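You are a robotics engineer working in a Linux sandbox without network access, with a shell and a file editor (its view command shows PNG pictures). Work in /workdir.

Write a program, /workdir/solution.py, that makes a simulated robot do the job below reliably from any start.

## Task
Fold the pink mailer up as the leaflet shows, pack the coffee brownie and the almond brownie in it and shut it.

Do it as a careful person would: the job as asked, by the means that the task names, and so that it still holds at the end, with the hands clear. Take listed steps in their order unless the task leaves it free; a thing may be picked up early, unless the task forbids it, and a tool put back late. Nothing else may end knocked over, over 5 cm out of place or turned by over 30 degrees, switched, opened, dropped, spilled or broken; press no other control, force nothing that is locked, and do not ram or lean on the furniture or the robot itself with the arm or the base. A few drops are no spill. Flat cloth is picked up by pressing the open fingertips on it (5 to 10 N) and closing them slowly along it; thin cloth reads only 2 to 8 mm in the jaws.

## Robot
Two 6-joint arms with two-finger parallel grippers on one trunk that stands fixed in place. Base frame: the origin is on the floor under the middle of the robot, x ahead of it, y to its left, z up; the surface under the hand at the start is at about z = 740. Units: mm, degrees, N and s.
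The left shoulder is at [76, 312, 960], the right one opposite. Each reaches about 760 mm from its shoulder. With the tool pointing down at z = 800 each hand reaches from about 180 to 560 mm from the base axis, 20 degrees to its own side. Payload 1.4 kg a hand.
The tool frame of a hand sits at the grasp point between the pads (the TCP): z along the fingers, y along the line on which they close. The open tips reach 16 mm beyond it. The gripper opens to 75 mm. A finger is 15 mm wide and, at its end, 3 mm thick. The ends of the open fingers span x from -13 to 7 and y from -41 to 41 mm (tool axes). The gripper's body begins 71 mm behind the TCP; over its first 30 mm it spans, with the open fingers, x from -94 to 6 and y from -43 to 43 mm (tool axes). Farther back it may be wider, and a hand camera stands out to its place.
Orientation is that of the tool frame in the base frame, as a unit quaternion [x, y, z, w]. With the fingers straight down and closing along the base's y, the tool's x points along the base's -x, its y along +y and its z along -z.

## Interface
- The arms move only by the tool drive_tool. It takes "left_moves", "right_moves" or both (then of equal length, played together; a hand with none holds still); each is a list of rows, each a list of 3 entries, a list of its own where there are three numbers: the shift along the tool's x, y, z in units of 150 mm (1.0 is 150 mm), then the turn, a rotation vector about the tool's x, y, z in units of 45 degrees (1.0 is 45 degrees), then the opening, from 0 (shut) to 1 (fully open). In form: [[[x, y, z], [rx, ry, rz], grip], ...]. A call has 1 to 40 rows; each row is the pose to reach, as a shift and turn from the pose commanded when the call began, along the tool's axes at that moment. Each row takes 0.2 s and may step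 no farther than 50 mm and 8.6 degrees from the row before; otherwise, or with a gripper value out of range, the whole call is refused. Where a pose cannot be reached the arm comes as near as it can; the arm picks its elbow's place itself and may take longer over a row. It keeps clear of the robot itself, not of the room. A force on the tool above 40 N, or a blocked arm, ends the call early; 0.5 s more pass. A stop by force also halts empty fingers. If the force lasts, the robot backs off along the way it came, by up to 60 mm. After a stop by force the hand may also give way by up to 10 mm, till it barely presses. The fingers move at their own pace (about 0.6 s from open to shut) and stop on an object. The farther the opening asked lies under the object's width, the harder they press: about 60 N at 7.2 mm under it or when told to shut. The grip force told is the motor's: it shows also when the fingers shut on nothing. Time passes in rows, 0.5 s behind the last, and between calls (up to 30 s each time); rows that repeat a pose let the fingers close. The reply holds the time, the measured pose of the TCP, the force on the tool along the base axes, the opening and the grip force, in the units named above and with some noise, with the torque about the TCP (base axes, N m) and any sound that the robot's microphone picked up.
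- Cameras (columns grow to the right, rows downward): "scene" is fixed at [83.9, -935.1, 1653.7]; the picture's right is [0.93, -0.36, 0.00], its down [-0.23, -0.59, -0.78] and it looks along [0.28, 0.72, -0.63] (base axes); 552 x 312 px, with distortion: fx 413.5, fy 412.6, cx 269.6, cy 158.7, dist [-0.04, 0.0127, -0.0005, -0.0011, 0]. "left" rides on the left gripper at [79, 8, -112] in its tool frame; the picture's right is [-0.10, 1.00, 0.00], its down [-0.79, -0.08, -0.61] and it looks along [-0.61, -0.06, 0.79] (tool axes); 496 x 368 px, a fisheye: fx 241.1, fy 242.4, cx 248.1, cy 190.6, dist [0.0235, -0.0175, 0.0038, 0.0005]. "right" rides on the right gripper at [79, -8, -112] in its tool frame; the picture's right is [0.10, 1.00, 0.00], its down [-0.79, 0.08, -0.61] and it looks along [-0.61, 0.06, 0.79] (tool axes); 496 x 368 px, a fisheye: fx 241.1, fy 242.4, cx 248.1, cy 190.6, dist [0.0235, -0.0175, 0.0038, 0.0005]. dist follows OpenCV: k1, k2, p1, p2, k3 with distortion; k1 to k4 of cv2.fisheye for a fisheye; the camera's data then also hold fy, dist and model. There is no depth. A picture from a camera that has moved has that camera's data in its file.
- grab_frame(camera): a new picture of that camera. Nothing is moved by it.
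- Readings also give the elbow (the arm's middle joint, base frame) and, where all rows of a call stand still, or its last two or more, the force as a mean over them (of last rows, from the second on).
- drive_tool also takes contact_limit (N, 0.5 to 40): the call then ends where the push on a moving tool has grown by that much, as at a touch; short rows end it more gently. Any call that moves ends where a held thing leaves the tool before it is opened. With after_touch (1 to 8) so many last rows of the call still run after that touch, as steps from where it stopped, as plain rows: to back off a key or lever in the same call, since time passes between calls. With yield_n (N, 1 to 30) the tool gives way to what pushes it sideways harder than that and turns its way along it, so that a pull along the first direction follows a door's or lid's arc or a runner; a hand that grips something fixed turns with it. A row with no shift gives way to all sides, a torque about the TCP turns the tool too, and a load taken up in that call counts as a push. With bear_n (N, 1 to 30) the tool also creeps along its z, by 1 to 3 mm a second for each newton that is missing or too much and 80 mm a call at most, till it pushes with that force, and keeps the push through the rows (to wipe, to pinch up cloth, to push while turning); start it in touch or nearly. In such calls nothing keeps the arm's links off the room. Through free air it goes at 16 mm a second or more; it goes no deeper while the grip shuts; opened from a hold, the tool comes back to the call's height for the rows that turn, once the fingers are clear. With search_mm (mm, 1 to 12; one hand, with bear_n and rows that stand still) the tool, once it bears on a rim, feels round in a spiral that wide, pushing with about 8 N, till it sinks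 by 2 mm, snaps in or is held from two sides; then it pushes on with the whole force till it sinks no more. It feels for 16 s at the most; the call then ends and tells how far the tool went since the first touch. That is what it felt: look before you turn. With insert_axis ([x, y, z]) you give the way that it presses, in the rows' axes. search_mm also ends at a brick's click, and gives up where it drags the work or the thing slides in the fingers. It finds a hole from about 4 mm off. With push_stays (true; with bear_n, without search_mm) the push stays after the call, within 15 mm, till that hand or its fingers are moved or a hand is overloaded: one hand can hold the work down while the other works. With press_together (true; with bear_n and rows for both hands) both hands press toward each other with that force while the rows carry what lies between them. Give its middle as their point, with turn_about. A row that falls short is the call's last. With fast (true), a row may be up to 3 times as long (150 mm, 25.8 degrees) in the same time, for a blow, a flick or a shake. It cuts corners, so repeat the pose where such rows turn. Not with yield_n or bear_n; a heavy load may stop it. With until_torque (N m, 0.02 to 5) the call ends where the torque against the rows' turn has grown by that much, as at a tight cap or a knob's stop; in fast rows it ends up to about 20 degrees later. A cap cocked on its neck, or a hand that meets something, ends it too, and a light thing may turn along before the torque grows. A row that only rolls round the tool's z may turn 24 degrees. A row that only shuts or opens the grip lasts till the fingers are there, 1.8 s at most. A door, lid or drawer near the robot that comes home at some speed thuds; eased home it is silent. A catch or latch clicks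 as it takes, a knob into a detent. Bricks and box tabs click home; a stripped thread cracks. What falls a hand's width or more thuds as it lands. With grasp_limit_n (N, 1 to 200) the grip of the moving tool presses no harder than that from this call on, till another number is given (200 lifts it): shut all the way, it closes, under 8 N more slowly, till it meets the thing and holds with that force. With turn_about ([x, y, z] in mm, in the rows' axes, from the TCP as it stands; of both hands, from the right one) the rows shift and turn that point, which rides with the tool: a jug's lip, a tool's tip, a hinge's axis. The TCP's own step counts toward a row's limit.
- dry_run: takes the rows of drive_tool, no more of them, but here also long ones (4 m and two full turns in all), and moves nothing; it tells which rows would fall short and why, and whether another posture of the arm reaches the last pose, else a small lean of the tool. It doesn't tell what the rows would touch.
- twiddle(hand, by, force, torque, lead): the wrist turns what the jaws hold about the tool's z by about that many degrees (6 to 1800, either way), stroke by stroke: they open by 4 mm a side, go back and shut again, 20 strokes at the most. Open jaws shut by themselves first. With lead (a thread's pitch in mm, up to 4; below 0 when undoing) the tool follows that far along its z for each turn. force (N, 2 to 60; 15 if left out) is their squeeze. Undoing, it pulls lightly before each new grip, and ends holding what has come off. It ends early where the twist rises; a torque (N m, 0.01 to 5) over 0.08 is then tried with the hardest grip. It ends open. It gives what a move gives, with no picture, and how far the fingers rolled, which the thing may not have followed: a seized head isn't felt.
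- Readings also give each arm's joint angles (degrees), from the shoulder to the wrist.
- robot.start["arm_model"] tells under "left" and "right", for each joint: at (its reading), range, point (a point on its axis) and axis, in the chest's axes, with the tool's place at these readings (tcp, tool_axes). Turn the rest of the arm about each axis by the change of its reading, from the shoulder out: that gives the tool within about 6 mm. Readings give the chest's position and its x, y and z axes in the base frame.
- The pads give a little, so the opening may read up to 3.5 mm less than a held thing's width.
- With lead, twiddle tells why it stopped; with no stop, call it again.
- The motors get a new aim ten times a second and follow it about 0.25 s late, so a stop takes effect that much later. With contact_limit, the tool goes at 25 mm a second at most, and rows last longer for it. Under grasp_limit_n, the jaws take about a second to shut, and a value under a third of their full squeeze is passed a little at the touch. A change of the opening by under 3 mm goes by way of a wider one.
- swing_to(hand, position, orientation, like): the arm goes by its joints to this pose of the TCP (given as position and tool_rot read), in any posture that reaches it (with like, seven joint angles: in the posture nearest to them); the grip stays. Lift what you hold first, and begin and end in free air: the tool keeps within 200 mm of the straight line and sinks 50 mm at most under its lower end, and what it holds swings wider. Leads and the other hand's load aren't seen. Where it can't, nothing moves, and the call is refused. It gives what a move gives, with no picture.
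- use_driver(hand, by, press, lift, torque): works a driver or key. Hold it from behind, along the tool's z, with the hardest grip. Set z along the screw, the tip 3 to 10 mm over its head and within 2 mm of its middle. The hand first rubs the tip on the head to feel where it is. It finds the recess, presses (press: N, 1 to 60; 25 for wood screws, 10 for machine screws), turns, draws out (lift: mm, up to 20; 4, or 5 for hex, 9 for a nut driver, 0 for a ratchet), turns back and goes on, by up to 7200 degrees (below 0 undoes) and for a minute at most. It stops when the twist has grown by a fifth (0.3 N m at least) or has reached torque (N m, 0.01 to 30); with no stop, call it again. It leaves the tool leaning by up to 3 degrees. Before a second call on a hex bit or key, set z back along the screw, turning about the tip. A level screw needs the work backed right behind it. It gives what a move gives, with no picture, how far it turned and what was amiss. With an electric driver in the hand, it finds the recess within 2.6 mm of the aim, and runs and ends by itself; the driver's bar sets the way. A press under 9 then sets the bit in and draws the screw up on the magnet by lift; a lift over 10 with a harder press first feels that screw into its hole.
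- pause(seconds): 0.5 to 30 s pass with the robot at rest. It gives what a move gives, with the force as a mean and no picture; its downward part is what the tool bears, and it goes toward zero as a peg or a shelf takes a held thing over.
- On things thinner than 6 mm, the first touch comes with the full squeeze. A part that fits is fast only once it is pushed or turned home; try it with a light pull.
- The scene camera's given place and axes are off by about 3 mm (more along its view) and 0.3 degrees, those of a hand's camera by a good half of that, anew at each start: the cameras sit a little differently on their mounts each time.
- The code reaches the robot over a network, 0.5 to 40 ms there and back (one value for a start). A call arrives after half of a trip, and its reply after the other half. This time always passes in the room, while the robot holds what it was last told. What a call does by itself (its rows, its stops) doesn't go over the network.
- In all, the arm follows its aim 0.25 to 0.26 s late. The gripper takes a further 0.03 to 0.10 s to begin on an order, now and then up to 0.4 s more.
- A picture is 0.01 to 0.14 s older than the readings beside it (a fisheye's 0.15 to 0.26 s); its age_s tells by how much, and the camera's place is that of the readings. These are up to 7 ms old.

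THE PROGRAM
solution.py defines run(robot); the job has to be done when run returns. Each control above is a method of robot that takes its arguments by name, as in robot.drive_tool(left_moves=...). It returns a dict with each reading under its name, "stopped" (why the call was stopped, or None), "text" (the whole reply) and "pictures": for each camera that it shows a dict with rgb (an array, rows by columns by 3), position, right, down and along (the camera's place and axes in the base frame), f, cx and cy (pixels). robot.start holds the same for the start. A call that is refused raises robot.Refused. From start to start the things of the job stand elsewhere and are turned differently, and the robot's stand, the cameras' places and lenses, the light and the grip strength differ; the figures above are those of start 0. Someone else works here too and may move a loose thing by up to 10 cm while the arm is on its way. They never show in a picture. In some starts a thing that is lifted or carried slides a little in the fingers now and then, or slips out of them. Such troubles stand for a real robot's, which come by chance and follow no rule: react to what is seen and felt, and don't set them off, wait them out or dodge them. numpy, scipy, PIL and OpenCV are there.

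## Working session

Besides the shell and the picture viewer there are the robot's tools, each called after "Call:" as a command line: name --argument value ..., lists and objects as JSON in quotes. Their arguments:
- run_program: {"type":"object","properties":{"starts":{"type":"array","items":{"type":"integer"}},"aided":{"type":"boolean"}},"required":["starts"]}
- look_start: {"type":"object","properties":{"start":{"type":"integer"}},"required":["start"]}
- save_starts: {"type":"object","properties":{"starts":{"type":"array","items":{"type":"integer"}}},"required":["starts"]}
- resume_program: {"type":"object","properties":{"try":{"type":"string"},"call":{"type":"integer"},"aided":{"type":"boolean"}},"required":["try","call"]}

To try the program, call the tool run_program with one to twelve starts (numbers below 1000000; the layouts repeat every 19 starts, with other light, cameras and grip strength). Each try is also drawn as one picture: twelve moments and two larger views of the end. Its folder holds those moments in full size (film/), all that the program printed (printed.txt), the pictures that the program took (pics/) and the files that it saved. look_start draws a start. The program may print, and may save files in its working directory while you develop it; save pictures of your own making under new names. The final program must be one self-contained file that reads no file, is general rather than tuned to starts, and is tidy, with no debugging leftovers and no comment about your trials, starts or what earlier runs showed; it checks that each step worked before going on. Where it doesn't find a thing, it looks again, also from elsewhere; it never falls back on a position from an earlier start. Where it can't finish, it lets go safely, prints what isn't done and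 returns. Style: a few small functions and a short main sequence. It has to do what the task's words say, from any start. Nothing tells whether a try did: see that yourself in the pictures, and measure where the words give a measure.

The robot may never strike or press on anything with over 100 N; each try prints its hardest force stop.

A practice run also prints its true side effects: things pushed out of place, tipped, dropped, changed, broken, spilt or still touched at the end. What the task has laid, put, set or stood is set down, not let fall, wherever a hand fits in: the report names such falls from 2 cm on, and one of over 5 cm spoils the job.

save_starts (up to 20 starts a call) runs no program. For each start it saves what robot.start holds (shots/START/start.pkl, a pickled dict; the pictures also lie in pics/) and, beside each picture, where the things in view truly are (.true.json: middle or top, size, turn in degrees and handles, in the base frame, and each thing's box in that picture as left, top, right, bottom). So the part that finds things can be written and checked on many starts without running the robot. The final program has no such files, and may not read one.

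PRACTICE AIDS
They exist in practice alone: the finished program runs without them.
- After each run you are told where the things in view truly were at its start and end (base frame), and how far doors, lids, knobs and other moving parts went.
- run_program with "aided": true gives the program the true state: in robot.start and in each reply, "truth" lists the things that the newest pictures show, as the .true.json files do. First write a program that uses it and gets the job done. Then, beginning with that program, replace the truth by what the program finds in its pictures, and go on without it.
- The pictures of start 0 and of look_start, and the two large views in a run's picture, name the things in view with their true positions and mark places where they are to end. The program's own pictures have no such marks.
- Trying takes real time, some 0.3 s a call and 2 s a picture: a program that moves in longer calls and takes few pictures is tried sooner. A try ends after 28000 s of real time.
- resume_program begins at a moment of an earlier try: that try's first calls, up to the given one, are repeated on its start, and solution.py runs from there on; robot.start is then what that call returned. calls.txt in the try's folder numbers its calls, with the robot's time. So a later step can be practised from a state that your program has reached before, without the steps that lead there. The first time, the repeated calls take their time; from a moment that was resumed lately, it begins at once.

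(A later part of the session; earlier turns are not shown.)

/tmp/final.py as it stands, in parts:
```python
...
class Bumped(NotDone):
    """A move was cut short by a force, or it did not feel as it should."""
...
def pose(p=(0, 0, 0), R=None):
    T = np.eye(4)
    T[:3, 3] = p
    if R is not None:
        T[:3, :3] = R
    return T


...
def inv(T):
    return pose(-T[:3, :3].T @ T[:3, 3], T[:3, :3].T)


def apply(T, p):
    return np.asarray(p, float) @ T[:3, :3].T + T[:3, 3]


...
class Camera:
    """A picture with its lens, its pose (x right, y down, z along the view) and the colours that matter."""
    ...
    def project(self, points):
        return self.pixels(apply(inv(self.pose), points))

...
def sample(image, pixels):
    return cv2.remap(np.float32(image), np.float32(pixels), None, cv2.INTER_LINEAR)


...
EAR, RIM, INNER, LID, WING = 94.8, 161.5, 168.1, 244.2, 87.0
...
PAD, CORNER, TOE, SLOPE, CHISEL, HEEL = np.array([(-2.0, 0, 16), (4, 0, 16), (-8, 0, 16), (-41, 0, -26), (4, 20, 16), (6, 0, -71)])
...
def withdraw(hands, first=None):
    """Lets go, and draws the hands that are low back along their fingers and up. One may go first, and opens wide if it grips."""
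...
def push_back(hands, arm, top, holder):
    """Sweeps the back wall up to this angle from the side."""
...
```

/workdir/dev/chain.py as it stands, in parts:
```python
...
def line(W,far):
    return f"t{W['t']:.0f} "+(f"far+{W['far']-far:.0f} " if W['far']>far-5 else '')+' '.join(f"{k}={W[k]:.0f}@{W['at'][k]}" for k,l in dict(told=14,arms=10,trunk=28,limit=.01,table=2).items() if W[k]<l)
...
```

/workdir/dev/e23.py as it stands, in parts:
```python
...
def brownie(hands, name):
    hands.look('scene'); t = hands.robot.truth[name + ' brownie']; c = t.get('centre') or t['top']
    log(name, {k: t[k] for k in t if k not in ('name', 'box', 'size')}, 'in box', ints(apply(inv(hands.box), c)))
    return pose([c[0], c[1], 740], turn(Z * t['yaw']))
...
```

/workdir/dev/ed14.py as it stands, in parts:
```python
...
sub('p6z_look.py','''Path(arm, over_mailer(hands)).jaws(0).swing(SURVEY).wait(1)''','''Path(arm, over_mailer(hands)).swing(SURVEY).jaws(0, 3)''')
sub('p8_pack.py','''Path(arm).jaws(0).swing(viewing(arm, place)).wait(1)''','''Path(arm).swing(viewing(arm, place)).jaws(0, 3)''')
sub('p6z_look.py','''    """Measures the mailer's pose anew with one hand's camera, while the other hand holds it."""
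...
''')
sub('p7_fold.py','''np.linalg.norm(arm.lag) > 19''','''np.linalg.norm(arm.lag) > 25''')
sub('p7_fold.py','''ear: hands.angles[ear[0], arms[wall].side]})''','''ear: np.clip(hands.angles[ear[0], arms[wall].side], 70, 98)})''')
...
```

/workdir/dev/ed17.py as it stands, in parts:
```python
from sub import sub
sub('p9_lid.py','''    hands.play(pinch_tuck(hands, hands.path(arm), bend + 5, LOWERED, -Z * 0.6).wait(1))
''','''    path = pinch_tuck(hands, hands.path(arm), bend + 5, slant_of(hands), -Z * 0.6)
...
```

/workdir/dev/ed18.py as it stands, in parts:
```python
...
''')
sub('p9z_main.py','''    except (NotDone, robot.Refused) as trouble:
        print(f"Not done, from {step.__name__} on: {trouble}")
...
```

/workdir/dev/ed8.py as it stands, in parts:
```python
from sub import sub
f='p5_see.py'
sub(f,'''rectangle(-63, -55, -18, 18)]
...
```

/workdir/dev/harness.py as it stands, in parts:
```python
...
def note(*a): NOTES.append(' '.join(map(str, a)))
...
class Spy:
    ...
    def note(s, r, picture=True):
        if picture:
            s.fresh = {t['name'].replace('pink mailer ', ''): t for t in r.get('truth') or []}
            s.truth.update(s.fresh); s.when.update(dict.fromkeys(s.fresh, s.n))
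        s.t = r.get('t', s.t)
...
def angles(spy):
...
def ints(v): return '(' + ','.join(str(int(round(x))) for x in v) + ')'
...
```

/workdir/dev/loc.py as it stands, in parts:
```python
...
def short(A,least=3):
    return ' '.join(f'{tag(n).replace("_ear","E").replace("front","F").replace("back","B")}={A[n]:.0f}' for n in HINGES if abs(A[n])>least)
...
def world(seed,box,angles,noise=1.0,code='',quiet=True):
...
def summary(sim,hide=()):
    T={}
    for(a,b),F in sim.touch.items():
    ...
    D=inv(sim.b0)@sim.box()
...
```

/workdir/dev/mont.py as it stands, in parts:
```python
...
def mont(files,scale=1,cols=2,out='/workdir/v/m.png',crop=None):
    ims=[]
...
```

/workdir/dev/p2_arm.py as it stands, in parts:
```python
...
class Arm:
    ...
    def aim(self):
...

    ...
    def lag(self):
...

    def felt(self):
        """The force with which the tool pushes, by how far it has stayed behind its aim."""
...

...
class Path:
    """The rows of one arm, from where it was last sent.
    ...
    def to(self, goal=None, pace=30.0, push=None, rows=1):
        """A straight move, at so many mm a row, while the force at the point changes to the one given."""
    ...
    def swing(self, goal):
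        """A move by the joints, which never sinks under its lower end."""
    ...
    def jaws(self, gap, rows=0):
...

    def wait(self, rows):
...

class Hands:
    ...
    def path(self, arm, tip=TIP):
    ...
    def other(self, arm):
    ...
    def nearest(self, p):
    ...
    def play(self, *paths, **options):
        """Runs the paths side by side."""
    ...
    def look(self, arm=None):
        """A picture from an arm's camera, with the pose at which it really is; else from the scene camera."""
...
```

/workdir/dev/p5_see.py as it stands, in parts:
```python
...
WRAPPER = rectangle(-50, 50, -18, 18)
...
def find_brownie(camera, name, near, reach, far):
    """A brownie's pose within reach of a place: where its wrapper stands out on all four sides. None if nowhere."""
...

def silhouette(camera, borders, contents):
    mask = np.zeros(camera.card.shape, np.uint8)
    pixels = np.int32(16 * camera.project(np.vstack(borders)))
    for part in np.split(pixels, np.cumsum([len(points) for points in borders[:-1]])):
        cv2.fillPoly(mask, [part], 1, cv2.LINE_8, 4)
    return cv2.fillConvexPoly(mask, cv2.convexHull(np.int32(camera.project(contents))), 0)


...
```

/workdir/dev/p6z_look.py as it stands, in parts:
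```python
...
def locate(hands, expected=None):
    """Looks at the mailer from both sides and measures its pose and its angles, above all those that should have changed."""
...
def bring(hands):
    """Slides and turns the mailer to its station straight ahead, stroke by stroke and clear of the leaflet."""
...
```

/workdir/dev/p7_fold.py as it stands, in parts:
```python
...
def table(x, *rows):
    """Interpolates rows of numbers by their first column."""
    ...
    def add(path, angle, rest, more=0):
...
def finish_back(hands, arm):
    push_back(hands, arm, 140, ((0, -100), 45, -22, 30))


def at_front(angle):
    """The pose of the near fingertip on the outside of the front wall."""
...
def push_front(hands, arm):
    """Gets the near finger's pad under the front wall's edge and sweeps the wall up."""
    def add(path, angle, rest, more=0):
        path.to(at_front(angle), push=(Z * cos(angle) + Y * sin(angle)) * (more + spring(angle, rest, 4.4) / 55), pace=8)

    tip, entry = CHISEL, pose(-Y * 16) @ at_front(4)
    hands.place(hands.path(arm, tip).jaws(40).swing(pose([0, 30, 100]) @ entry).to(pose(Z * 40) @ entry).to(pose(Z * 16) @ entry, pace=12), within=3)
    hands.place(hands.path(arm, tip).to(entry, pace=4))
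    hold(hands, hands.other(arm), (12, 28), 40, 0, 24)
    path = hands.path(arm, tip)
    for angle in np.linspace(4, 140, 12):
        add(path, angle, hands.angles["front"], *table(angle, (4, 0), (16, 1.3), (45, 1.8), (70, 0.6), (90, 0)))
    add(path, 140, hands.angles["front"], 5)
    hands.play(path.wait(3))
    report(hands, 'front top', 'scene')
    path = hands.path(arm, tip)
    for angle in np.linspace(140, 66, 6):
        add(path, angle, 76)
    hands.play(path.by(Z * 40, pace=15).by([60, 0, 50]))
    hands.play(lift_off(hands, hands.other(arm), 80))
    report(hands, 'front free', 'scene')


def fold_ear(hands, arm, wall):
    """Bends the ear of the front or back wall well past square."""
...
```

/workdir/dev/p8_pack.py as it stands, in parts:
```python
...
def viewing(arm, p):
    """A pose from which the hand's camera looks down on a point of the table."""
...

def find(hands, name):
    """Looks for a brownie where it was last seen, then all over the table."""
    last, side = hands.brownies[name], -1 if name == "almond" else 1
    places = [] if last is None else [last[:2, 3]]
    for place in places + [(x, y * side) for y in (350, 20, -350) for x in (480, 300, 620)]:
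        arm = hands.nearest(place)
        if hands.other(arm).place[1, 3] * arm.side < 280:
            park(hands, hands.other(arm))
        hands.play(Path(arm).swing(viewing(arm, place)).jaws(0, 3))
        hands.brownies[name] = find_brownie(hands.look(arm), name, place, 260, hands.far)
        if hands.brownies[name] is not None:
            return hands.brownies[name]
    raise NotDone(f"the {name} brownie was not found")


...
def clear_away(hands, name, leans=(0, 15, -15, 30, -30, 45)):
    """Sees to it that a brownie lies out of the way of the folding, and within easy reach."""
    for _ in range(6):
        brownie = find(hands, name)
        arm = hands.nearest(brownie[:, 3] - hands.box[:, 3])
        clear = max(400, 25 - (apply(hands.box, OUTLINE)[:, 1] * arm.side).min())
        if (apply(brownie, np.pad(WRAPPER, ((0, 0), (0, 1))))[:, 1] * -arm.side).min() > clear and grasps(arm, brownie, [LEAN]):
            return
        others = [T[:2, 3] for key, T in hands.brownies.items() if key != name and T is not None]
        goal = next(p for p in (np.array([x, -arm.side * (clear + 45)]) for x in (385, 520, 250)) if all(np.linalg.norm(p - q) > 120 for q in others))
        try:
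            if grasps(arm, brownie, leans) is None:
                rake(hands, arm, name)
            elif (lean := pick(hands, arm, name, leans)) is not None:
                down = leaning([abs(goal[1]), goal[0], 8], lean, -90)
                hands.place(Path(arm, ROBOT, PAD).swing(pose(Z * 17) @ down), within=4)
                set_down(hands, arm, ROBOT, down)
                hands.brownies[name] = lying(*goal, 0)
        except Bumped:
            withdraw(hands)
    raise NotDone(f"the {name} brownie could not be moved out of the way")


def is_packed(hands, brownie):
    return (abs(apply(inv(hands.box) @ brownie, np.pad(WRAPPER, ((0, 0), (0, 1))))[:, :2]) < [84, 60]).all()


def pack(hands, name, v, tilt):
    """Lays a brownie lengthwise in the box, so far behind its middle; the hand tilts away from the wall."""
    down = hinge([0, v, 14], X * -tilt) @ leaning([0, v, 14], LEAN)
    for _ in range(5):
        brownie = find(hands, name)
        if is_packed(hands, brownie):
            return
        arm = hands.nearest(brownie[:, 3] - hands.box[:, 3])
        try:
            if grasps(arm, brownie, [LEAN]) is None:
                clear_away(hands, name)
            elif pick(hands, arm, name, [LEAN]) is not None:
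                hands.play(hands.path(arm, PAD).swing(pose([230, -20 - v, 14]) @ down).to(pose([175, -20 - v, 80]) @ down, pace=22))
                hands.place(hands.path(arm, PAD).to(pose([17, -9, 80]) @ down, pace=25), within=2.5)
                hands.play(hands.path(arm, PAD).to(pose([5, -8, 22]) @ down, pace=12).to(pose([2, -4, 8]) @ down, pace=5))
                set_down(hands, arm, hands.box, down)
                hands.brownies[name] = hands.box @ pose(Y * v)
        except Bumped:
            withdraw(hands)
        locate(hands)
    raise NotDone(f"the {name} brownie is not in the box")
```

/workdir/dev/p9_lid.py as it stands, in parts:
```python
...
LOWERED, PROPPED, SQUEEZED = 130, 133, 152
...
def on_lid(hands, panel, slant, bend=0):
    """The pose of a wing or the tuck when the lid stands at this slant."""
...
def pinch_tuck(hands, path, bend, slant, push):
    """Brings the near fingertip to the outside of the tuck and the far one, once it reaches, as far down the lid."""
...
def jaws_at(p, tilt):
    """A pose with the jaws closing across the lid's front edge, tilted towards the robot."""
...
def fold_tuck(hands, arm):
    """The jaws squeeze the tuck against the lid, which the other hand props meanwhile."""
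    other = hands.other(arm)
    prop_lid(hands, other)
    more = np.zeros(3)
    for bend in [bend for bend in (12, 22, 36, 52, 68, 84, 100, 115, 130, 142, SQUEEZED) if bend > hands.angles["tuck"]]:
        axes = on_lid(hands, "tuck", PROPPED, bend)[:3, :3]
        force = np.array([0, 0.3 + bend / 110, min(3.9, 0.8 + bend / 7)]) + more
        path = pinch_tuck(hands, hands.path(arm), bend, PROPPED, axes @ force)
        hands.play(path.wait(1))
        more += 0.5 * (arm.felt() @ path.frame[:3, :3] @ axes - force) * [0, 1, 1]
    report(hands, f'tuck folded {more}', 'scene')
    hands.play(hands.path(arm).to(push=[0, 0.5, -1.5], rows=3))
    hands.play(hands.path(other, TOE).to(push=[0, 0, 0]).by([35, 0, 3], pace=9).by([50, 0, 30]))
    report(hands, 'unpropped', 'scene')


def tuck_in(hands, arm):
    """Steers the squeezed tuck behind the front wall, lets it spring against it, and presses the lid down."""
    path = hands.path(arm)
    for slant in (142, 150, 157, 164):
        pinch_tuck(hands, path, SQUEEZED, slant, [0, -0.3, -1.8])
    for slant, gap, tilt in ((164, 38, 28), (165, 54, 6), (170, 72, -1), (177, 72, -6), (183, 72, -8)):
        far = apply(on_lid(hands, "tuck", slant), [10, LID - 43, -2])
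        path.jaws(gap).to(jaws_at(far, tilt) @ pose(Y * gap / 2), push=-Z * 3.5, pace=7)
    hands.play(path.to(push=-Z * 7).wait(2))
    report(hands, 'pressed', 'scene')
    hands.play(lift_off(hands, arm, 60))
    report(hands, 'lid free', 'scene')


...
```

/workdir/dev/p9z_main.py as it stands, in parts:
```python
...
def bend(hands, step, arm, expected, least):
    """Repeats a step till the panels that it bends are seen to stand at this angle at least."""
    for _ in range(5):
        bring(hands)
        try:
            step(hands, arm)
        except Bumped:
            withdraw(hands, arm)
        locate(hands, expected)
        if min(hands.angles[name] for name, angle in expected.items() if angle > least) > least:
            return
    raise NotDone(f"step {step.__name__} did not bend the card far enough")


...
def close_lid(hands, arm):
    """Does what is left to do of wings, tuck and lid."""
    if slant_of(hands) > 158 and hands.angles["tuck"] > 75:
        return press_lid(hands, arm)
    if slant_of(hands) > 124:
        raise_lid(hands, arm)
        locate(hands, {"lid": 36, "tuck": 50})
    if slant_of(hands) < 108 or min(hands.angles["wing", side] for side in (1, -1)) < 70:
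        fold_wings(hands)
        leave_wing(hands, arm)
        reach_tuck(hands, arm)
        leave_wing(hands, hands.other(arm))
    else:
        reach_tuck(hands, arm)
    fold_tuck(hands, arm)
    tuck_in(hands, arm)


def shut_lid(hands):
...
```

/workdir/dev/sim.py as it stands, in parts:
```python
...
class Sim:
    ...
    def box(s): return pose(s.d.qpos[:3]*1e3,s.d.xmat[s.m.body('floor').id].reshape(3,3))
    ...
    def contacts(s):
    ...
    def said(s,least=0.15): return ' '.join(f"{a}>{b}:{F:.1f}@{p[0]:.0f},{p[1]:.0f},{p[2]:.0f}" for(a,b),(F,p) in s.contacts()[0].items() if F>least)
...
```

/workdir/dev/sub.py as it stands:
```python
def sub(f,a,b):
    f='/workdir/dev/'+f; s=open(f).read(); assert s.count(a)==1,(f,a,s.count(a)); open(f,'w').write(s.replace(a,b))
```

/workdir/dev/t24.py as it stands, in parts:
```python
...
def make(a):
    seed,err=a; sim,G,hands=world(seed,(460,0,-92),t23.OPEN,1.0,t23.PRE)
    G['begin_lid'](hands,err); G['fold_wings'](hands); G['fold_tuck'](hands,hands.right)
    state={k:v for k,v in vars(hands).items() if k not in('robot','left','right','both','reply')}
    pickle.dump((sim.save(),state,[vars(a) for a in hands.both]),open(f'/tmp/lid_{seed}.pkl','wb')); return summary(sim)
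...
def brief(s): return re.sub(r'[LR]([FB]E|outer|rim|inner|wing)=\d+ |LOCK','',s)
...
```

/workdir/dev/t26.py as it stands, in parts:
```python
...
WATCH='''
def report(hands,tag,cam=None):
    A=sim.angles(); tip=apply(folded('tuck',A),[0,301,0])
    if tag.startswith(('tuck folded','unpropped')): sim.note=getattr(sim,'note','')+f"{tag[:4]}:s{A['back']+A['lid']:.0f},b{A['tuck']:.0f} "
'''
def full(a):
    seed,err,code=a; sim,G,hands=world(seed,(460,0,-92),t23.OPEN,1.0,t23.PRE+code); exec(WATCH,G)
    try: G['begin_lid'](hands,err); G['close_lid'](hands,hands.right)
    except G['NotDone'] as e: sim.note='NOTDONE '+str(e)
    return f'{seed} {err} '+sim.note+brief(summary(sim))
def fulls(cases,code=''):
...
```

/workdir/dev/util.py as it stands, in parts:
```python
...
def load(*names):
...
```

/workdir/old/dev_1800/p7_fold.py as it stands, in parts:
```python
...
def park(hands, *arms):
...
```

```bash
cd /workdir/dev; cat > t32.py <<'E'
from loc import *
import sys
def go(h,boxes):
    code=f'''
def step(hands):
    push_back(hands, hands.right, 140, {h})
'''
    print(h)
    with mp.Pool(2) as p:
        import loc
        for l in p.imap(loc._one,[(i+1,b,{'back':46,'lid':-3},1.0,code,('r_finger>back','r_finger>Rback_ear')) for i,b in enumerate(boxes)]): print('  ',l[:200],flush=True)
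if __name__=='__main__':
    for h in eval(sys.argv[1]): go(h,[(378,0,-90),(408,0,-97)])
E
time python3 t32.py "[((30,-98),55,-22,40),((30,-98),55,-5,40),((40,-98),50,-12,40),((25,-98),62,-10,40)]"
```

```text
((30, -98), 55, -22, 40)
   1: NOTDONE stopped: the force on the tool passed its limit at 40 N B=45 | moved -0,0,-0   t14 trunk3 | l_cam>table:41
   2: B=64 Rwing=4 | moved -3,-16,-3   t31  | l_cam>table:32 l_finger>front:12 l_finger>lid:2
((30, -98), 55, -5, 40)
   1: B=68 RBE=4 Rwing=5 | moved 0,-6,-1   t31 trunk19 | l_cam>table:32 l_finger>front:11 l_finger>lid:1
   2: B=69 RBE=6 Rwing=5 | moved -0,-1,-0   t31  | l_cam>table:19 l_finger>front:14
((40, -98), 50, -12, 40)
   1: B=68 RBE=6 Rwing=5 | moved 0,-0,-0   t31 trunk15 | l_finger>front:15
   2: B=69 RBE=6 Rwing=4 | moved -0,-1,-0   t31  | l_finger>front:19 l_body>tuck:1
((25, -98), 62, -10, 40)
   1: NOTDONE stopped: the force on the tool passed its limit at 40 N B=45 | moved -0,0,-0   t11 trunk35 | l_cam>table:42
   2: NOTDONE stopped: the force on the tool passed its limit at 40 N B=44 | moved -0,0,-0   t14  | l_cam>table:39
real	0m43.390s
user	1m13.898s
sys	0m0.325s
```

```bash
cd /workdir/dev; time python3 t32.py "[((48,-98),45,-12,40),((58,-98),45,-15,40),((48,-98),45,-12,40,14),((65,-98),43,-10,40,15)]"
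```

```text
((48, -98), 45, -12, 40)
   1: B=69 lid=6 RBE=5 | moved 0,-1,-0   t31 trunk13 | l_finger>front:16 l_wrist>tuck:4
   2: B=69 RBE=6 Rwing=4 | moved 0,-1,-0   t32  | l_finger>front:21
((58, -98), 45, -15, 40)
   1: B=68 RBE=5 Rwing=5 | moved 0,-1,-0   t30 trunk-0 | l_finger>front:15
   2: B=70 RBE=6 Rwing=4 | moved 0,-1,-0   t31  | l_finger>front:21
((48, -98), 45, -12, 40, 14)
   1: B=69 lid=6 RBE=5 | moved 0,-1,-0   t30 trunk14 | l_finger>front:17 l_wrist>tuck:4
   2: B=70 RBE=6 Rwing=4 | moved 0,-1,-0   t31  | l_finger>front:22 l_body>tuck:1
((65, -98), 43, -10, 40, 15)
   1: B=68 RBE=5 Rwing=6 | moved 0,-1,-0   t30 trunk14 | l_finger>front:29 r_finger>Rwing:1
   2: B=70 RBE=6 Rwing=4 | moved 0,-0,-0   t30  | l_finger>front:20
real	0m51.312s
user	1m35.220s
sys	0m0.369s
```

```bash
cd /workdir/dev; cat > t33.py <<'E'
from loc import *
code='''
def step(hands):
    push_back(hands, hands.right, 140, ((58,-98),45,-12,40))
'''
sim,G,hands=world(2,(408,0,-97),{'back':46,'lid':-3},1.0,code)
step=mujoco.mj_step
def st(m,d,n):
    for i in range(2):
        step(m,d,5); A=sim.angles()
        if 106<A['back']<128 and sim.d.time-sim.t0<24:
            C,tot=sim.contacts(); k=(round(A['back']/1.5),round(np.linalg.norm(tot['l'])/4))
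            if k!=getattr(sim,'k',0): print(f't{sim.d.time-sim.t0:.2f}',short(A,1.5),'tilt%.1f'%np.degrees(np.arccos(min(1,sim.box()[2,2]))),tot['l'].round(),sim.said(1))
            sim.k=k
mujoco.mj_step=st
G['step'](hands)
E
python3 t33.py | cut -c1-260 | head -40
```

```text
t19.98 F=2 B=106 RBE=6 tilt2.5 [-1.  1. 19.] l_finger+0>front:9.7@-65,-77,2 l_finger-0>front:9.8@-56,-119,4 r_finger-1>back:2.9@95,49,48 Rback_ear>Router:1.7@153,53,1 r_finger-1>Rback_ear:2.1@95,49,48
t20.19 F=3 B=107 RBE=6 tilt3.3 [-1.  2. 22.] l_finger+0>front:11.8@-65,-77,2 l_finger-0>front:10.1@-56,-119,5 r_finger-1>back:3.1@95,49,47 Rback_ear>Router:3.7@153,53,1 r_finger-1>Rback_ear:2.0@95,49,48
t20.25 F=3 B=107 RBE=6 tilt3.3 [-2.  4. 25.] l_finger+0>front:13.3@-65,-77,2 l_finger-0>front:11.8@-56,-119,5 r_finger-1>back:3.3@95,48,47 Rback_ear>Router:4.5@153,53,1 r_finger-1>Rback_ear:1.9@95,48,47
t20.49 F=3 B=109 RBE=6 tilt2.7 [-1.  3. 24.] l_finger+0>front:11.7@-65,-77,2 l_finger-0>front:12.1@-56,-119,4 r_finger-0>back:5.7@78,49,42 Rback_ear>Router:5.4@153,53,1
t20.60 F=2 B=110 RBE=6 tilt2.1 [-2.  4. 25.] l_finger+0>front:12.4@-65,-77,2 l_finger-0>front:13.1@-56,-119,4 r_finger-0>back:5.9@78,48,42 Rback_ear>Router:6.0@153,53,1
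t20.66 F=2 B=112 RBE=6 tilt1.8 [-2.  4. 26.] l_finger+0>front:12.5@-65,-77,2 l_finger-0>front:13.1@-56,-119,3 r_finger-0>back:6.0@78,47,41 Rback_ear>Router:6.2@153,53,1
t20.67 F=2 B=112 RBE=6 tilt1.7 [-2.  4. 26.] l_finger+0>front:12.5@-65,-77,2 l_finger-0>front:13.2@-56,-119,3 r_finger-0>back:6.0@78,47,41 Rback_ear>Router:6.3@153,53,1
t20.73 B=113 RBE=6 tilt1.2 [-2.  4. 26.] l_finger+0>front:12.6@-65,-77,2 l_finger-0>front:13.3@-56,-119,3 r_finger-0>back:6.1@78,45,41 Rback_ear>Router:6.5@153,53,0
t20.78 B=115 RBE=6 tilt0.7 [-2.  5. 26.] l_finger+0>front:12.8@-65,-77,2 l_finger-0>front:13.3@-56,-119,2 r_finger-0>back:6.2@78,44,40 Rback_ear>Router:6.6@153,53,0
t20.80 B=116 RBE=6 tilt0.6 [-2.  4. 25.] l_finger+0>front:12.5@-65,-77,2 l_finger-0>front:13.0@-56,-119,2 r_finger-0>back:6.2@78,44,40 Rback_ear>Router:6.4@153,53,0
t20.82 B=116 RBE=6 tilt0.5 [-2.  8. 34.] l_finger+0>front:19.5@-65,-77,2 l_finger-0>front:14.2@-56,-119,2 r_finger-0>back:7.1@78,44,40 Rback_ear>Router:7.8@153,53,0
t20.83 B=116 RBE=5 tilt0.4 [-1.  5. 29.] l_finger+0>front:16.7@-65,-77,2 l_finger-0>front:12.1@-56,-119,2 r_finger-0>back:6.5@77,43,40 Rback_ear>Router:8.7@153,54,0
t20.84 B=117 RBE=5 tilt0.3 [ 1.  0. 19.] l_finger+0>front:12.3@-65,-77,2 l_finger-0>front:7.1@-56,-119,2 Rback_ear>Router:4.3@153,54,1
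t20.85 B=117 RBE=4 tilt0.2 [-3.  7. 32.] l_finger+0>front:32.1@-66,-76,1 r_finger-0>back:7.1@77,43,40 Rback_ear>Router:6.1@153,54,1
t20.86 B=117 RBE=4 tilt0.1 [-3. 12. 40.] l_finger+0>front:25.0@-65,-77,1 l_finger-0>front:14.8@-56,-119,2 r_finger-0>back:7.3@77,43,40 Rback_ear>Router:8.2@153,55,1
t20.87 B=117 RBE=3 tilt0.1 [-2.  6. 29.] l_finger+0>front:19.7@-65,-77,1 l_finger-0>front:9.5@-56,-119,2 Rback_ear>Router:3.8@153,56,1
t20.88 B=118 RBE=2 tilt0.0 [-3.  5. 28.] l_finger+0>front:17.6@-65,-77,1 l_finger-0>front:10.0@-56,-119,2 r_finger-0>back:4.9@77,42,40
t20.90 B=120 RBE=2 tilt0.0 [-2.  5. 26.] l_finger+0>front:17.3@-65,-77,1 l_finger-0>front:8.9@-56,-119,1 r_finger-0>back:5.3@77,41,39 Rback_ear>Router:2.4@153,56,1
t20.92 B=122 RBE=2 tilt0.0 [-2.  4. 25.] l_finger+0>front:16.6@-65,-77,1 l_finger-0>front:8.7@-56,-119,1 r_finger-0>back:5.3@77,40,38 Rback_ear>Router:1.7@153,57,1
t20.93 B=122 RBE=2 tilt0.0 [-2.  4. 25.] l_finger+0>front:16.3@-65,-77,1 l_finger-0>front:8.7@-56,-119,1 r_finger-0>back:5.1@77,39,38
t20.95 B=124 tilt0.0 [-2.  3. 24.] l_finger+0>front:15.8@-65,-77,1 l_finger-0>front:8.4@-56,-119,1 r_finger-0>back:5.1@77,38,37
t20.97 B=126 tilt0.0 [-2.  3. 24.] l_finger+0>front:15.4@-65,-77,1 l_finger-0>front:8.3@-56,-119,1 r_finger-0>back:5.1@77,37,37
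t20.98 B=127 tilt0.0 [-2.  3. 23.] l_finger+0>front:15.3@-65,-77,1 l_finger-0>front:8.1@-56,-119,1 r_finger-0>back:5.2@77,36,36
t23.95 B=128 lid=-6 tilt0.0 [-1.  2. 20.] l_finger+0>front:15.1@-65,-77,1 l_finger-0>front:4.5@-56,-119,1 r_finger-0>back:3.2@77,35,36
t23.99 B=127 lid=-6 tilt0.0 [-1.  2. 19.] l_finger+0>front:15.0@-65,-77,1 l_finger-0>front:4.5@-56,-119,1 r_finger-0>back:3.2@77,36,37
```

```bash
cd /workdir/dev; cat > t34.py <<'E'
from util import *
G=load('p1_math','p2_arm','p3_cam','p4_model','p5_see'); globals().update(G)
ims=[]
def areas(camera,box):
    grid=np.dstack([*np.meshgrid(np.arange(-84,85,2),np.arange(-58,59,2)),np.full((59,85),21)])
    inside=sample(camera.pink,camera.project(apply(box,grid)))
    tint=inside/np.percentile(inside,75)
    out=[]
    for patch in (tint<-0.3,abs(tint-0.25)<0.4):
        out.append(int(4*cv2.morphologyEx(np.uint8(patch),cv2.MORPH_OPEN,np.ones((5,5))).sum()))
    return out,np.percentile(inside,75),tint
for d in sorted(glob.glob('/workdir/runs/05[23]_start*')):
    S=pickle.load(open(d+'/shots.pkl','rb')) if os.path.exists(d+'/shots.pkl') else []; line=''
    for s in S:
        if s['cam']=='scene' or not s['at'].startswith('find'): continue
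        T=s['truth']; inb=[n for n in('almond','coffee') if n+' brownie' in T and T[n+' brownie']['centre'][2]>752]
        c=Camera(s['pic']); c.pose=s['pose']
        if 'almond' in inb and np.linalg.norm(c.project(s['box'][:3,3])-c.centre)<150:
            a,l,t=areas(c,s['box']); line+=f" | {s['n']} {len(inb)} {a} {l:.2f}"
            if len(inb)==2: ims.append(cv2.cvtColor(np.uint8(np.clip(t*150+80,0,255)),cv2.COLOR_GRAY2BGR))
    print(d[-11:],line[:200])
mont(ims,2,7)
E
python3 t34.py
```

```text
/052_start1 
052_start10  | 435 1 [3264, 0] 0.56 | 467 2 [3468, 4836] 0.54
052_start11 
052_start13  | 629 1 [2468, 876] 0.60 | 656 2 [2916, 5244] 0.55
052_start14  | 464 1 [2956, 0] 0.60 | 496 2 [3180, 4784] 0.53
052_start15  | 437 1 [3120, 0] 0.60 | 464 2 [3340, 5100] 0.56
052_start17  | 388 1 [2936, 360] 0.59 | 415 2 [3064, 5116] 0.54
052_start18  | 466 1 [2028, 0] 0.61 | 498 2 [3100, 4928] 0.56
/052_start3  | 412 1 [2428, 0] 0.58 | 442 2 [3292, 4872] 0.54
/052_start4  | 423 1 [2868, 0] 0.59 | 451 2 [3012, 5484] 0.56
/052_start6  | 518 1 [2844, 0] 0.59 | 550 2 [3468, 4832] 0.53
/052_start8  | 386 1 [2924, 228] 0.59 | 417 2 [2976, 4916] 0.54
053_start19  | 419 1 [2212, 0] 0.64 | 453 2 [2416, 4608] 0.58 | 466 2 [2692, 5184] 0.58 | 469 2 [3136, 5052] 0.57 | 484 2 [3024, 5036] 0.55 | 497 2 [2800, 5196] 0.58 | 500 2 [3188, 5644] 0.56
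053_start20  | 526 1 [2860, 96] 0.58 | 558 2 [2804, 4948] 0.53
053_start21  | 468 1 [3040, 0] 0.59 | 499 2 [3104, 5124] 0.55
053_start23  | 439 1 [2496, 0] 0.63 | 468 2 [2616, 4660] 0.58
053_start24 
053_start25  | 454 1 [3476, 0] 0.58 | 503 2 [3356, 4632] 0.54
053_start26  | 411 1 [2800, 0] 0.57 | 441 2 [3644, 4748] 0.54
053_start28  | 552 1 [2472, 0] 0.66 | 586 2 [2984, 4940] 0.58
053_start30  | 440 1 [2908, 0] 0.58 | 473 2 [3392, 5228] 0.54
053_start31  | 480 1 [2556, 0] 0.64 | 513 2 [2864, 4872] 0.57
053_start33  | 550 1 [3324, 348] 0.55 | 580 2 [3472, 5004] 0.51
053_start35  | 427 1 [2688, 192] 0.59 | 462 2 [3328, 4996] 0.52
```

View /workdir/v/m.png

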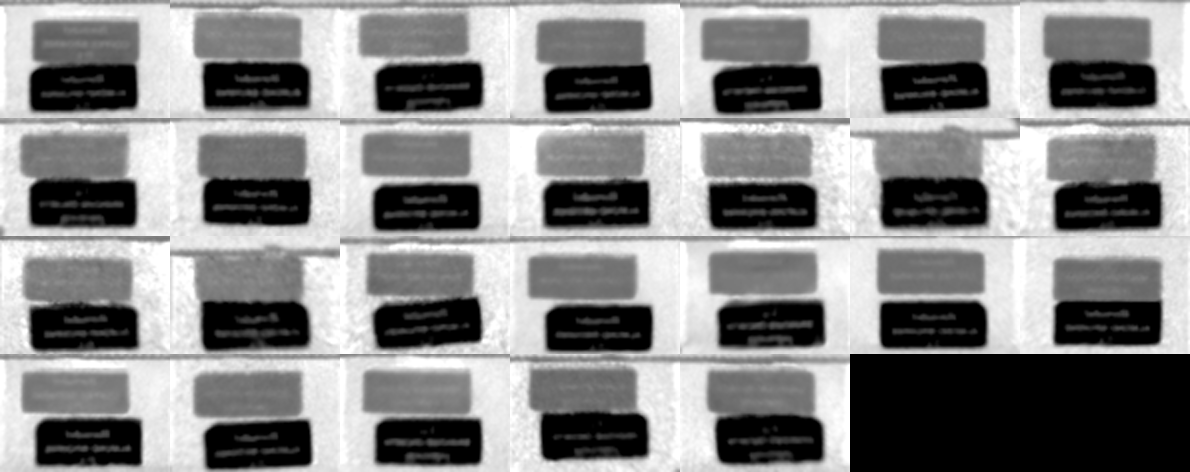

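```bash
cd /workdir/dev; mkdir -p ../old/dev_0200; cp p*.py ../old/dev_0200/; python3 - <<'E'
from sub import sub
sub('p8_pack.py','''def find(hands, name):
    """Looks for a brownie where it was last seen, then all over the table."""
    last, side = hands.brownies[name], -1 if name == "almond" else 1
    places = [] if last is None else [last[:2, 3]]
    for place in places + [(x, y * side) for y in (350, 20, -350) for x in (480, 300, 620)]:
        arm = hands.nearest(place)
        if hands.other(arm).place[1, 3] * arm.side < 280:
            park(hands, hands.other(arm))
        hands.play(Path(arm).swing(viewing(arm, place)).jaws(0, 3))
        hands.brownies[name] = find_brownie(hands.look(arm), name, place, 260, hands.far)
''','''def look_at(hands, place):
    arm = hands.nearest(place)
    if hands.other(arm).place[1, 3] * arm.side < 280:
        park(hands, hands.other(arm))
    with suppress(Bumped):
        hands.play(Path(arm).swing(viewing(arm, place)).jaws(0, 3))
    return hands.look(arm)


def find(hands, name):
    """Looks for a brownie where it was last seen, then all over the table."""
    last, side = hands.brownies[name], -1 if name == "almond" else 1
    places = [] if last is None else [last[:2, 3]]
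    for place in places + [(x, y * side) for y in (350, 20, -350) for x in (480, 300, 620)]:
        hands.brownies[name] = find_brownie(look_at(hands, place), name, place, 260, hands.far)
''')
sub('p8_pack.py','''def is_packed(hands, brownie):
    return (abs(apply(inv(hands.box) @ brownie, np.pad(WRAPPER, ((0, 0), (0, 1))))[:, :2]) < [84, 60]).all()


''','')
sub('p8_pack.py','''        brownie = find(hands, name)
        if is_packed(hands, brownie):
            return
        arm = hands.nearest(brownie[:, 3] - hands.box[:, 3])
        try:
            if grasps''','''        brownie = find(hands, name)
        arm = hands.nearest(brownie[:, 3] - hands.box[:, 3])
        try:
            if grasps''')
sub('p8_pack.py','''                hands.brownies[name] = hands.box @ pose(Y * v)
        except Bumped:
            withdraw(hands)
        locate(hands)
''','''        except Bumped:
            withdraw(hands)
        locate(hands)
        if shows_packed(look_at(hands, hands.box[:2, 3]), hands.box, name):
            return
''')
sub('p5_see.py','''def silhouette(''','''def shows_packed(camera, box, name):
    """Whether a wrapper of this brownie's colour is seen within the walls of the box."""
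    us, vs = np.meshgrid(np.arange(-84, 85, 2), np.arange(-58, 59, 2))
    pink = sample(camera.pink, camera.project(apply(box, np.dstack([us, vs, 0 * us + 21]))))
    tint = cv2.medianBlur(np.float32(pink / max(np.percentile(pink, 75), 0.3)), 5)
    patch = tint < -0.1 if name == "almond" else abs(tint - 0.28) < 0.36
    area = 4 * cv2.morphologyEx(np.uint8(patch), cv2.MORPH_OPEN, np.ones((5, 5))).sum()
    note(name, 'area', area)
    return area > 2200


def silhouette(''')
sub('p7_fold.py','((0, -100), 45, -22, 30))','((52, -98), 45, -12, 42, 15))')
sub('p7_fold.py','''    tip, entry = CHISEL, pose(-Y * 16) @ at_front(4)
''','''    tip, first = CHISEL, max(4, hands.angles["front"] - 22)
    entry = pose(-Y * 16) @ at_front(first)
''')
sub('p7_fold.py','''    for angle in np.linspace(4, 140, 12):
        add(path, angle, hands.angles["front"], *table''','''    for angle in np.linspace(first, 140, 12):
        add(path, angle, hands.angles["front"], *table''')
sub('p7_fold.py','''    report(hands, 'front top', 'scene')
    path = hands.path(arm, tip)
''','''    report(hands, 'front top', 'scene')
    path, short = hands.path(arm, tip), np.linalg.norm(arm.lag) > 22
''')
sub('p7_fold.py','''    report(hands, 'front free', 'scene')
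''','''    report(hands, 'front free', 'scene')
    if short:
        raise Bumped("the front wall did not go all the way")
''')
sub('p9z_main.py','''    """Repeats a step till the panels that it bends are seen to stand at this angle at least."""
    for _ in range(5):
        bring(hands)
        try:
            step(hands, arm)
        except Bumped:
            withdraw(hands, arm)
        locate(hands, expected)
        if min(hands.angles[name] for name, angle in expected.items() if angle > least) > least:
            return
''','''    """Repeats a step till it has run smoothly and the panels that it bends are seen to stand at about this angle at least."""
    for attempt in range(5):
        bring(hands)
        smooth = True
        try:
            step(hands, arm)
        except Bumped:
            smooth = attempt > 1
            withdraw(hands, arm)
        locate(hands, expected)
        if smooth and min(hands.angles[name] for name, angle in expected.items() if angle > least) > least * (1 - 0.07 * attempt):
            return
''')
E
sed -i 's/a,l,t=areas(c,s\[.box.\]);/N=[]; G["note"]=lambda *a:N.append(int(a[2])); [shows_packed(c,s["box"],n) for n in("almond","coffee")]; _,l,t=areas(c,s["box"]); a=N;/' t34.py; python3 t34.py | cut -c1-120; python3 -c "
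import t26; t26.fulls([(0,[0,0,0]),(1,[0,0,5])])"
```

```text
/052_start1 
052_start10  | 435 1 [4540, 0] 0.56 | 467 2 [4596, 4792] 0.54
052_start11 
052_start13  | 629 1 [4256, 864] 0.60 | 656 2 [4424, 5572] 0.55
052_start14  | 464 1 [4376, 0] 0.60 | 496 2 [4548, 5772] 0.53
052_start15  | 437 1 [4412, 0] 0.60 | 464 2 [4488, 5044] 0.56
052_start17  | 388 1 [4416, 276] 0.59 | 415 2 [4540, 5504] 0.54
052_start18  | 466 1 [4288, 0] 0.61 | 498 2 [4676, 5212] 0.56
/052_start3  | 412 1 [4248, 0] 0.58 | 442 2 [4604, 4824] 0.54
/052_start4  | 423 1 [4424, 0] 0.59 | 451 2 [4656, 5500] 0.56
/052_start6  | 518 1 [4492, 0] 0.59 | 550 2 [4572, 4812] 0.53
/052_start8  | 386 1 [4456, 300] 0.59 | 417 2 [4548, 5324] 0.54
053_start19  | 419 1 [4192, 0] 0.64 | 453 2 [4236, 5156] 0.58 | 466 2 [4520, 5756] 0.58 | 469 2 [4792, 5080] 0.57 | 484 
053_start20  | 526 1 [4472, 96] 0.58 | 558 2 [4428, 5120] 0.53
053_start21  | 468 1 [4300, 0] 0.59 | 499 2 [4520, 5484] 0.55
053_start23  | 439 1 [4012, 0] 0.63 | 468 2 [4328, 5112] 0.58
053_start24 
053_start25  | 454 1 [4528, 0] 0.58 | 503 2 [4692, 4932] 0.54
053_start26  | 411 1 [4488, 0] 0.57 | 441 2 [4348, 4704] 0.54
053_start28  | 552 1 [4464, 0] 0.66 | 586 2 [4492, 5500] 0.58
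053_start30  | 440 1 [4452, 0] 0.58 | 473 2 [4492, 5484] 0.54
053_start31  | 480 1 [4352, 0] 0.64 | 513 2 [4504, 5024] 0.57
053_start33  | 550 1 [4508, 684] 0.55 | 580 2 [4572, 5212] 0.51
053_start35  | 427 1 [4408, 192] 0.59 | 462 2 [4748, 5096] 0.52
0 [0, 0, 0] tuck:s128,b150 unpr:s128,b149 F=86 B=86 lid=91 tuck=87 | moved -3,3,3   t66 told21 | r_finger>Rwing:16 l_finger>Lwing:16 r_finger>tuck:7 l_finger>Lrim:9 r_finger>lid:23
1 [0, 0, 5] tuck:s129,b142 unpr:s129,b141 F=86 B=88 lid=91 tuck=88 | moved -3,11,5   t66 told20 | r_finger>Rwing:17 l_finger>Lwing:16 r_finger>tuck:7 l_finger>Lrim:9 r_finger>lid:14
```

```bash
cd /workdir/dev; cat > t35.py <<'E'
from t24 import *
import t23,sys
WATCH='''
def report(hands,tag,cam=None):
    A=sim.angles(); a=hands.right; B=inv(hands.box)
    if tag.startswith(('tuck folded','unpropped','steer','pressed','bend')): print(f"{tag}: s{A['back']+A['lid']:.0f} b{A['tuck']:.0f} w{A['wing',1]:.0f} tip{ints(apply(B @ a.place, a.point))} off{ints(B[:3, :3] @ -a.lag)} F{ints(B[:3, :3] @ a.felt())} g{a.gap:.0f} |",sim.said(0.5)[:230])
'''
def full(seed,err,code=''):
    sim,G,hands=world(seed,(460,0,-92),t23.OPEN,1.0,t23.PRE+code); exec(WATCH,G)
    G['begin_lid'](hands,err); G['close_lid'](hands,hands.right); print(brief(summary(sim)))
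if __name__=='__main__': full(int(sys.argv[1]),eval(sys.argv[2]))
E
python3 t35.py 0 [0,0,0] > /tmp/a.txt & python3 t35.py 2 [0,0,-3] > /tmp/b.txt; wait; cat /tmp/a.txt /tmp/b.txt | cut -c1-330
```

```text
tuck folded [0.  3.7 1. ]: s128 b150 w88 tip(10,11,121) off(0,10,10) F(-1,6,-5) g25 | brownie0>floor:0.8@-0,-22,1 brownie1>floor:0.8@0,29,1 Rfront_ear>Rrim:0.5@97,-33,62 Rfront_ear>Rinner:1.6@93,-59,62 Lfront_ear>Louter:0.5@-97,-5,31 Lfront_ear>Lrim:1.7@-97,-33,62 Lfront_ear>Linner:1.9@-93,-59,62 r_finger-0>lid:1.9
unpropped: s128 b149 w88 tip(10,10,121) off(0,10,10) F(-1,0,-4) g25 | brownie0>floor:0.8@-0,-22,1 brownie1>floor:0.8@-0,29,1 Rfront_ear>Rrim:1.0@97,-33,62 Rfront_ear>Rinner:1.5@93,-59,62 Lfront_ear>Lrim:1.3@-97,-33,62 Lfront_ear>Linner:1.7@-93,-59,62 r_finger-0>lid:7.1@16,20,125 r_finger+0>tuck:5.5@
pressed: s179 b87 w88 tip(8,-43,71) off(-2,8,5) F(0,-1,-8) g72 | brownie0>floor:0.8@1,-21,1 brownie1>floor:0.8@1,30,1 front>tuck:1.4@-0,-61,9 Rfront_ear>Rrim:3.3@96,-33,62 Rfront_ear>Rinner:1.8@93,-59,62 Lfront_ear>Lrim:3.0@-96,-33,62 Lfront_ear>Linner:1.9@-93,-57,4 Rwing>back:2.6@87,63,63 Lwin
F=86 B=86 lid=91 tuck=87 | moved -3,3,3   t66 told21 | r_finger>Rwing:16 l_finger>Lwing:16 r_finger>tuck:7 l_finger>Lrim:9 r_finger>lid:23
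tuck folded [ 0.   2.4 -0.2]: s126 b155 w87 tip(11,10,121) off(1,9,9) F(-1,4,-4) g25 | brownie0>floor:0.8@-0,-20,1 brownie1>floor:0.8@-1,30,1 Rfront_ear>Rinner:1.0@93,-59,62 Lfront_ear>Lrim:1.5@-97,-33,62 r_finger-0>lid:1.3@15,27,120 r_finger+0>tuck:3.9@14,4,112 Rinner>Rwing:1.6@90,13,64 Linner>Lwing:2.4@-90,14,64 R
unpropped: s126 b154 w87 tip(11,10,120) off(1,9,9) F(-1,0,-3) g25 | brownie0>floor:0.8@-0,-20,1 brownie1>floor:0.8@-1,30,1 Rfront_ear>Rrim:1.1@97,-33,62 Rfront_ear>Rinner:1.3@93,-59,62 Lfront_ear>Lrim:1.3@-97,-33,62 Lfront_ear>Linner:1.5@-93,-59,62 r_finger-0>lid:6.1@15,27,120 r_finger+0>tuck:4.4@
pressed: s179 b88 w88 tip(8,-42,74) off(-2,9,8) F(0,-1,-10) g72 | brownie0>floor:0.8@-0,-20,1 brownie1>floor:0.8@-1,30,1 front>tuck:1.0@0,-61,9 Rfront_ear>Rrim:2.4@96,-33,62 Rfront_ear>Rinner:1.2@93,-57,4 Lfront_ear>Lrim:2.5@-97,-33,62 Lfront_ear>Linner:1.2@-93,-57,4 r_finger-0>lid:8.7@13,-1,66 
F=86 B=88 lid=91 tuck=88 | moved -0,-1,1   t68 limit-7 told21 | r_finger>Rwing:14 l_finger>Lwing:14 r_finger>tuck:7 l_finger>Lrim:10 r_finger>lid:22
```

```bash
cd /workdir/dev; python3 - <<'E'
from sub import sub
sub('p9_lid.py','''    """The jaws squeeze the tuck against the lid, which the other hand props meanwhile."""''',
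'''    """The near finger bends the tuck, then the jaws squeeze it against the lid and bear down, so that the wings stay in."""''')
sub('p9_lid.py','''(12, 22, 36, 52, 68, 84, 100, 115, 130, 142, SQUEEZED) if bend''','''(12, 22, 36, 52, 68, 84, 100) if bend''')
sub('p9_lid.py','''    report(hands, f'tuck folded {more}', 'scene')
    hands.play(hands.path(arm).to(push=[0, 0.5, -1.5], rows=3))
''','''    report(hands, f'bend 100 {more}', 'scene')
    path = hands.path(arm)
    for bend, ahead in ((112, 1.5), (124, 0.8), (136, 0.3), (144, 0), (SQUEEZED, 0)):
        pinch_tuck(hands, path, bend, PROPPED, [0, ahead, -3.2]).wait(1)
    hands.play(path.wait(1))
    report(hands, 'tuck folded', 'scene')
''')
sub('p9_lid.py','''def tuck_in(hands, arm):
    """Steers the squeezed tuck behind the front wall, lets it spring against it, and presses the lid down."""
    path = hands.path(arm)
    for slant in (142, 150, 157, 164):
        pinch_tuck(hands, path, SQUEEZED, slant, [0, -0.3, -1.8])
    for slant, gap, tilt in ((164, 38, 28), (165, 54, 6), (170, 72, -1), (177, 72, -6), (183, 72, -8)):
        far = apply(on_lid(hands, "tuck", slant), [10, LID - 43, -2])
        path.jaws(gap).to(jaws_at(far, tilt) @ pose(Y * gap / 2), push=-Z * 3.5, pace=7)
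''','''def steer_tuck(hands, arm):
    """Lowers the lid till the squeezed tuck reaches behind the front wall, bearing harder while the hand stays above its aim."""
    path = hands.path(arm)
    for slant in (142, 150, 157):
        pinch_tuck(hands, path, SQUEEZED, slant, -Z * 3.2)
    for force in (3.2, 4.7, 6.2, 7.7):
        hands.play(pinch_tuck(hands, path, SQUEEZED, 164, -Z * force).wait(2))
        report(hands, f'steered {force}', 'scene')
        if arm.lag[2] > -5:
            return
        path = hands.path(arm)
    if arm.lag[2] < -16:
        raise Bumped("the lid does not go down")


def tuck_in(hands, arm):
    """Lets the tuck spring against the front wall, and presses the lid down with the far finger."""
    path = hands.path(arm)
    for slant, gap, tilt in ((165, 38, 28), (166, 54, 6), (171, 72, -1), (177, 72, -6), (183, 72, -8)):
        far = apply(on_lid(hands, "tuck", slant), [10, LID - 43, -2])
        path.jaws(gap).to(jaws_at(far, tilt) @ pose(Y * gap / 2), push=-Z * 4.2, pace=7)
''')
sub('p9z_main.py','''    fold_tuck(hands, arm)
    tuck_in(hands, arm)
''','''    fold_tuck(hands, arm)
    steer_tuck(hands, arm)
    tuck_in(hands, arm)
''')
E
sed -i 's/,sim.said(0.5)\[:230\])/," ".join(w for w in sim.said(0.5).split() if w[1]=="_")[:200])/' t35.py
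python3 t35.py 0 [0,0,0] > /tmp/a.txt & python3 t35.py 2 [0,0,-3] > /tmp/b.txt; wait; cat /tmp/a.txt /tmp/b.txt | cut -c1-300
```

```text
bend 100 [0.  0.8 0.4]: s133 b98 w88 tip(11,-22,119) off(1,-3,2) F(0,3,-5) g62 | r_finger+0>tuck:4.0@15,-47,117 l_finger-1>Lwing:2.9@-90,-31,85 l_finger+0>Lrim:7.6@-92,-34,66 l_finger-0>Lrim:8.0@-92,-32,66
tuck folded: s134 b144 w88 tip(11,-7,120) off(1,-8,9) F(-1,3,-8) g25 | r_finger-0>lid:9.0@15,10,123 r_finger+0>tuck:7.1@15,-14,116 l_finger+0>Lrim:6.4@-92,-34,66 l_finger-0>Lrim:6.9@-92,-32,66
unpropped: s134 b144 w88 tip(11,-7,120) off(1,-8,9) F(-1,3,-8) g25 | r_finger-0>lid:9.0@15,11,123 r_finger+0>tuck:7.1@15,-13,116
steered 3.2: s168 b144 w88 tip(9,-20,72) off(-1,-5,-1) F(0,3,-5) g25 | r_finger-0>lid:9.8@14,-13,81 r_finger+0>tuck:6.8@15,-30,62
pressed: s179 b86 w87 tip(8,-42,71) off(-2,9,5) F(0,-1,-8) g72 | r_finger-0>lid:8.8@13,-9,66
F=86 B=86 lid=92 tuck=86 | moved -1,5,1   t65 told23 | r_finger>Rwing:16 l_finger>Lwing:16 r_finger>tuck:8 l_finger>Lrim:9 r_finger>lid:15 r_finger>front:4
bend 100 [0.  0.5 0.3]: s132 b104 w88 tip(12,-22,120) off(2,-3,3) F(0,3,-5) g62 | r_finger-0>lid:1.4@14,20,117 r_finger+0>tuck:3.3@15,-41,114 l_finger-0>Lwing:1.7@-90,-26,84 l_finger+0>Lrim:7.1@-92,-29,66 l_finger-0>Lrim:7.7@-92,-27,66
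tuck folded: s131 b152 w88 tip(12,-3,119) off(2,-4,7) F(-1,2,-6) g25 | r_finger-0>lid:6.9@14,20,118 r_finger+0>tuck:5.0@15,-4,110 l_finger+0>Lrim:6.7@-92,-31,66 l_finger-0>Lrim:7.3@-92,-29,66
unpropped: s131 b152 w88 tip(12,-3,119) off(2,-4,7) F(-1,2,-6) g25 | r_finger-0>lid:7.3@14,20,118 r_finger+0>tuck:5.4@15,-4,110
steered 3.2: s166 b153 w88 tip(10,-18,76) off(0,-3,2) F(-1,3,-5) g25 | r_finger-0>lid:8.9@14,-3,81 r_finger+0>tuck:5.2@16,-25,67
pressed: s179 b87 w88 tip(9,-43,75) off(-1,8,9) F(0,-1,-10) g72 | r_finger-0>lid:9.2@13,-3,66
F=86 B=87 lid=92 tuck=87 | moved 0,1,-1   t67 limit-7 told23 | r_finger>Rwing:14 l_finger>Lwing:14 r_finger>tuck:5 l_finger>Lrim:10 r_finger>lid:12
```

```bash
cd /workdir/runs; for d in 053_start*; do echo "$d $(stat -c '%y' $d/log.txt | cut -c12-19) $(stat -c '%y' $d/solution.py | cut -c12-19) $(stat -c '%y' $d/ck_calibrate.pkl | cut -c12-19) $(tail -1 $d/log.txt)"; done; for d in 052_start*; do echo "$d $(stat -c '%y' $d/log.txt | cut -c12-19) $(tail -1 $d/log.txt)"; done
```

```text
053_start19 01:05:01 00:35:33 00:35:34 wall 1767 sim 1081.5
053_start20 01:12:48 00:37:38 00:37:40 wall 2109 sim 1409.1
053_start21 01:09:09 00:35:41 00:35:43 wall 2007 sim 1268.2
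053_start23 01:07:21 00:37:37 00:37:38 wall 1782 sim 1133.5
053_start24 01:26:33 00:37:28 00:37:30 wall 2943 sim 2046.5
053_start25 01:08:40 00:35:36 00:35:37 wall 1983 sim 1233.8
053_start26 01:06:43 00:34:24 00:34:26 wall 1938 sim 1130.2
053_start28 01:11:43 00:34:25 00:34:26 wall 2237 sim 1384.4
053_start30 01:06:16 00:34:22 00:34:23 wall 1913 sim 1103.2
053_start31 01:08:48 00:34:24 00:34:26 wall 2062 sim 1239.5
053_start33 01:12:02 00:37:12 00:37:14 wall 2088 sim 1419.7
053_start35 01:07:59 00:35:48 00:35:49 wall 1930 sim 1208.6
052_start1 22:33:24 wall 658 sim 440.0
052_start10 22:50:33 wall 1650 sim 1070.2
052_start11 22:43:02 wall 1262 sim 772.4
052_start13 22:59:08 wall 2229 sim 1429.8
052_start14 22:51:51 wall 1728 sim 1100.4
052_start15 22:50:29 wall 1642 sim 1060.0
052_start17 22:48:20 wall 1580 sim 983.8
052_start18 22:51:52 wall 1725 sim 1097.5
052_start3 22:50:13 wall 1664 sim 1065.8
052_start4 22:54:20 wall 1912 sim 1242.3
052_start6 22:51:37 wall 1752 sim 1155.6
052_start8 22:48:38 wall 1600 sim 969.9
```

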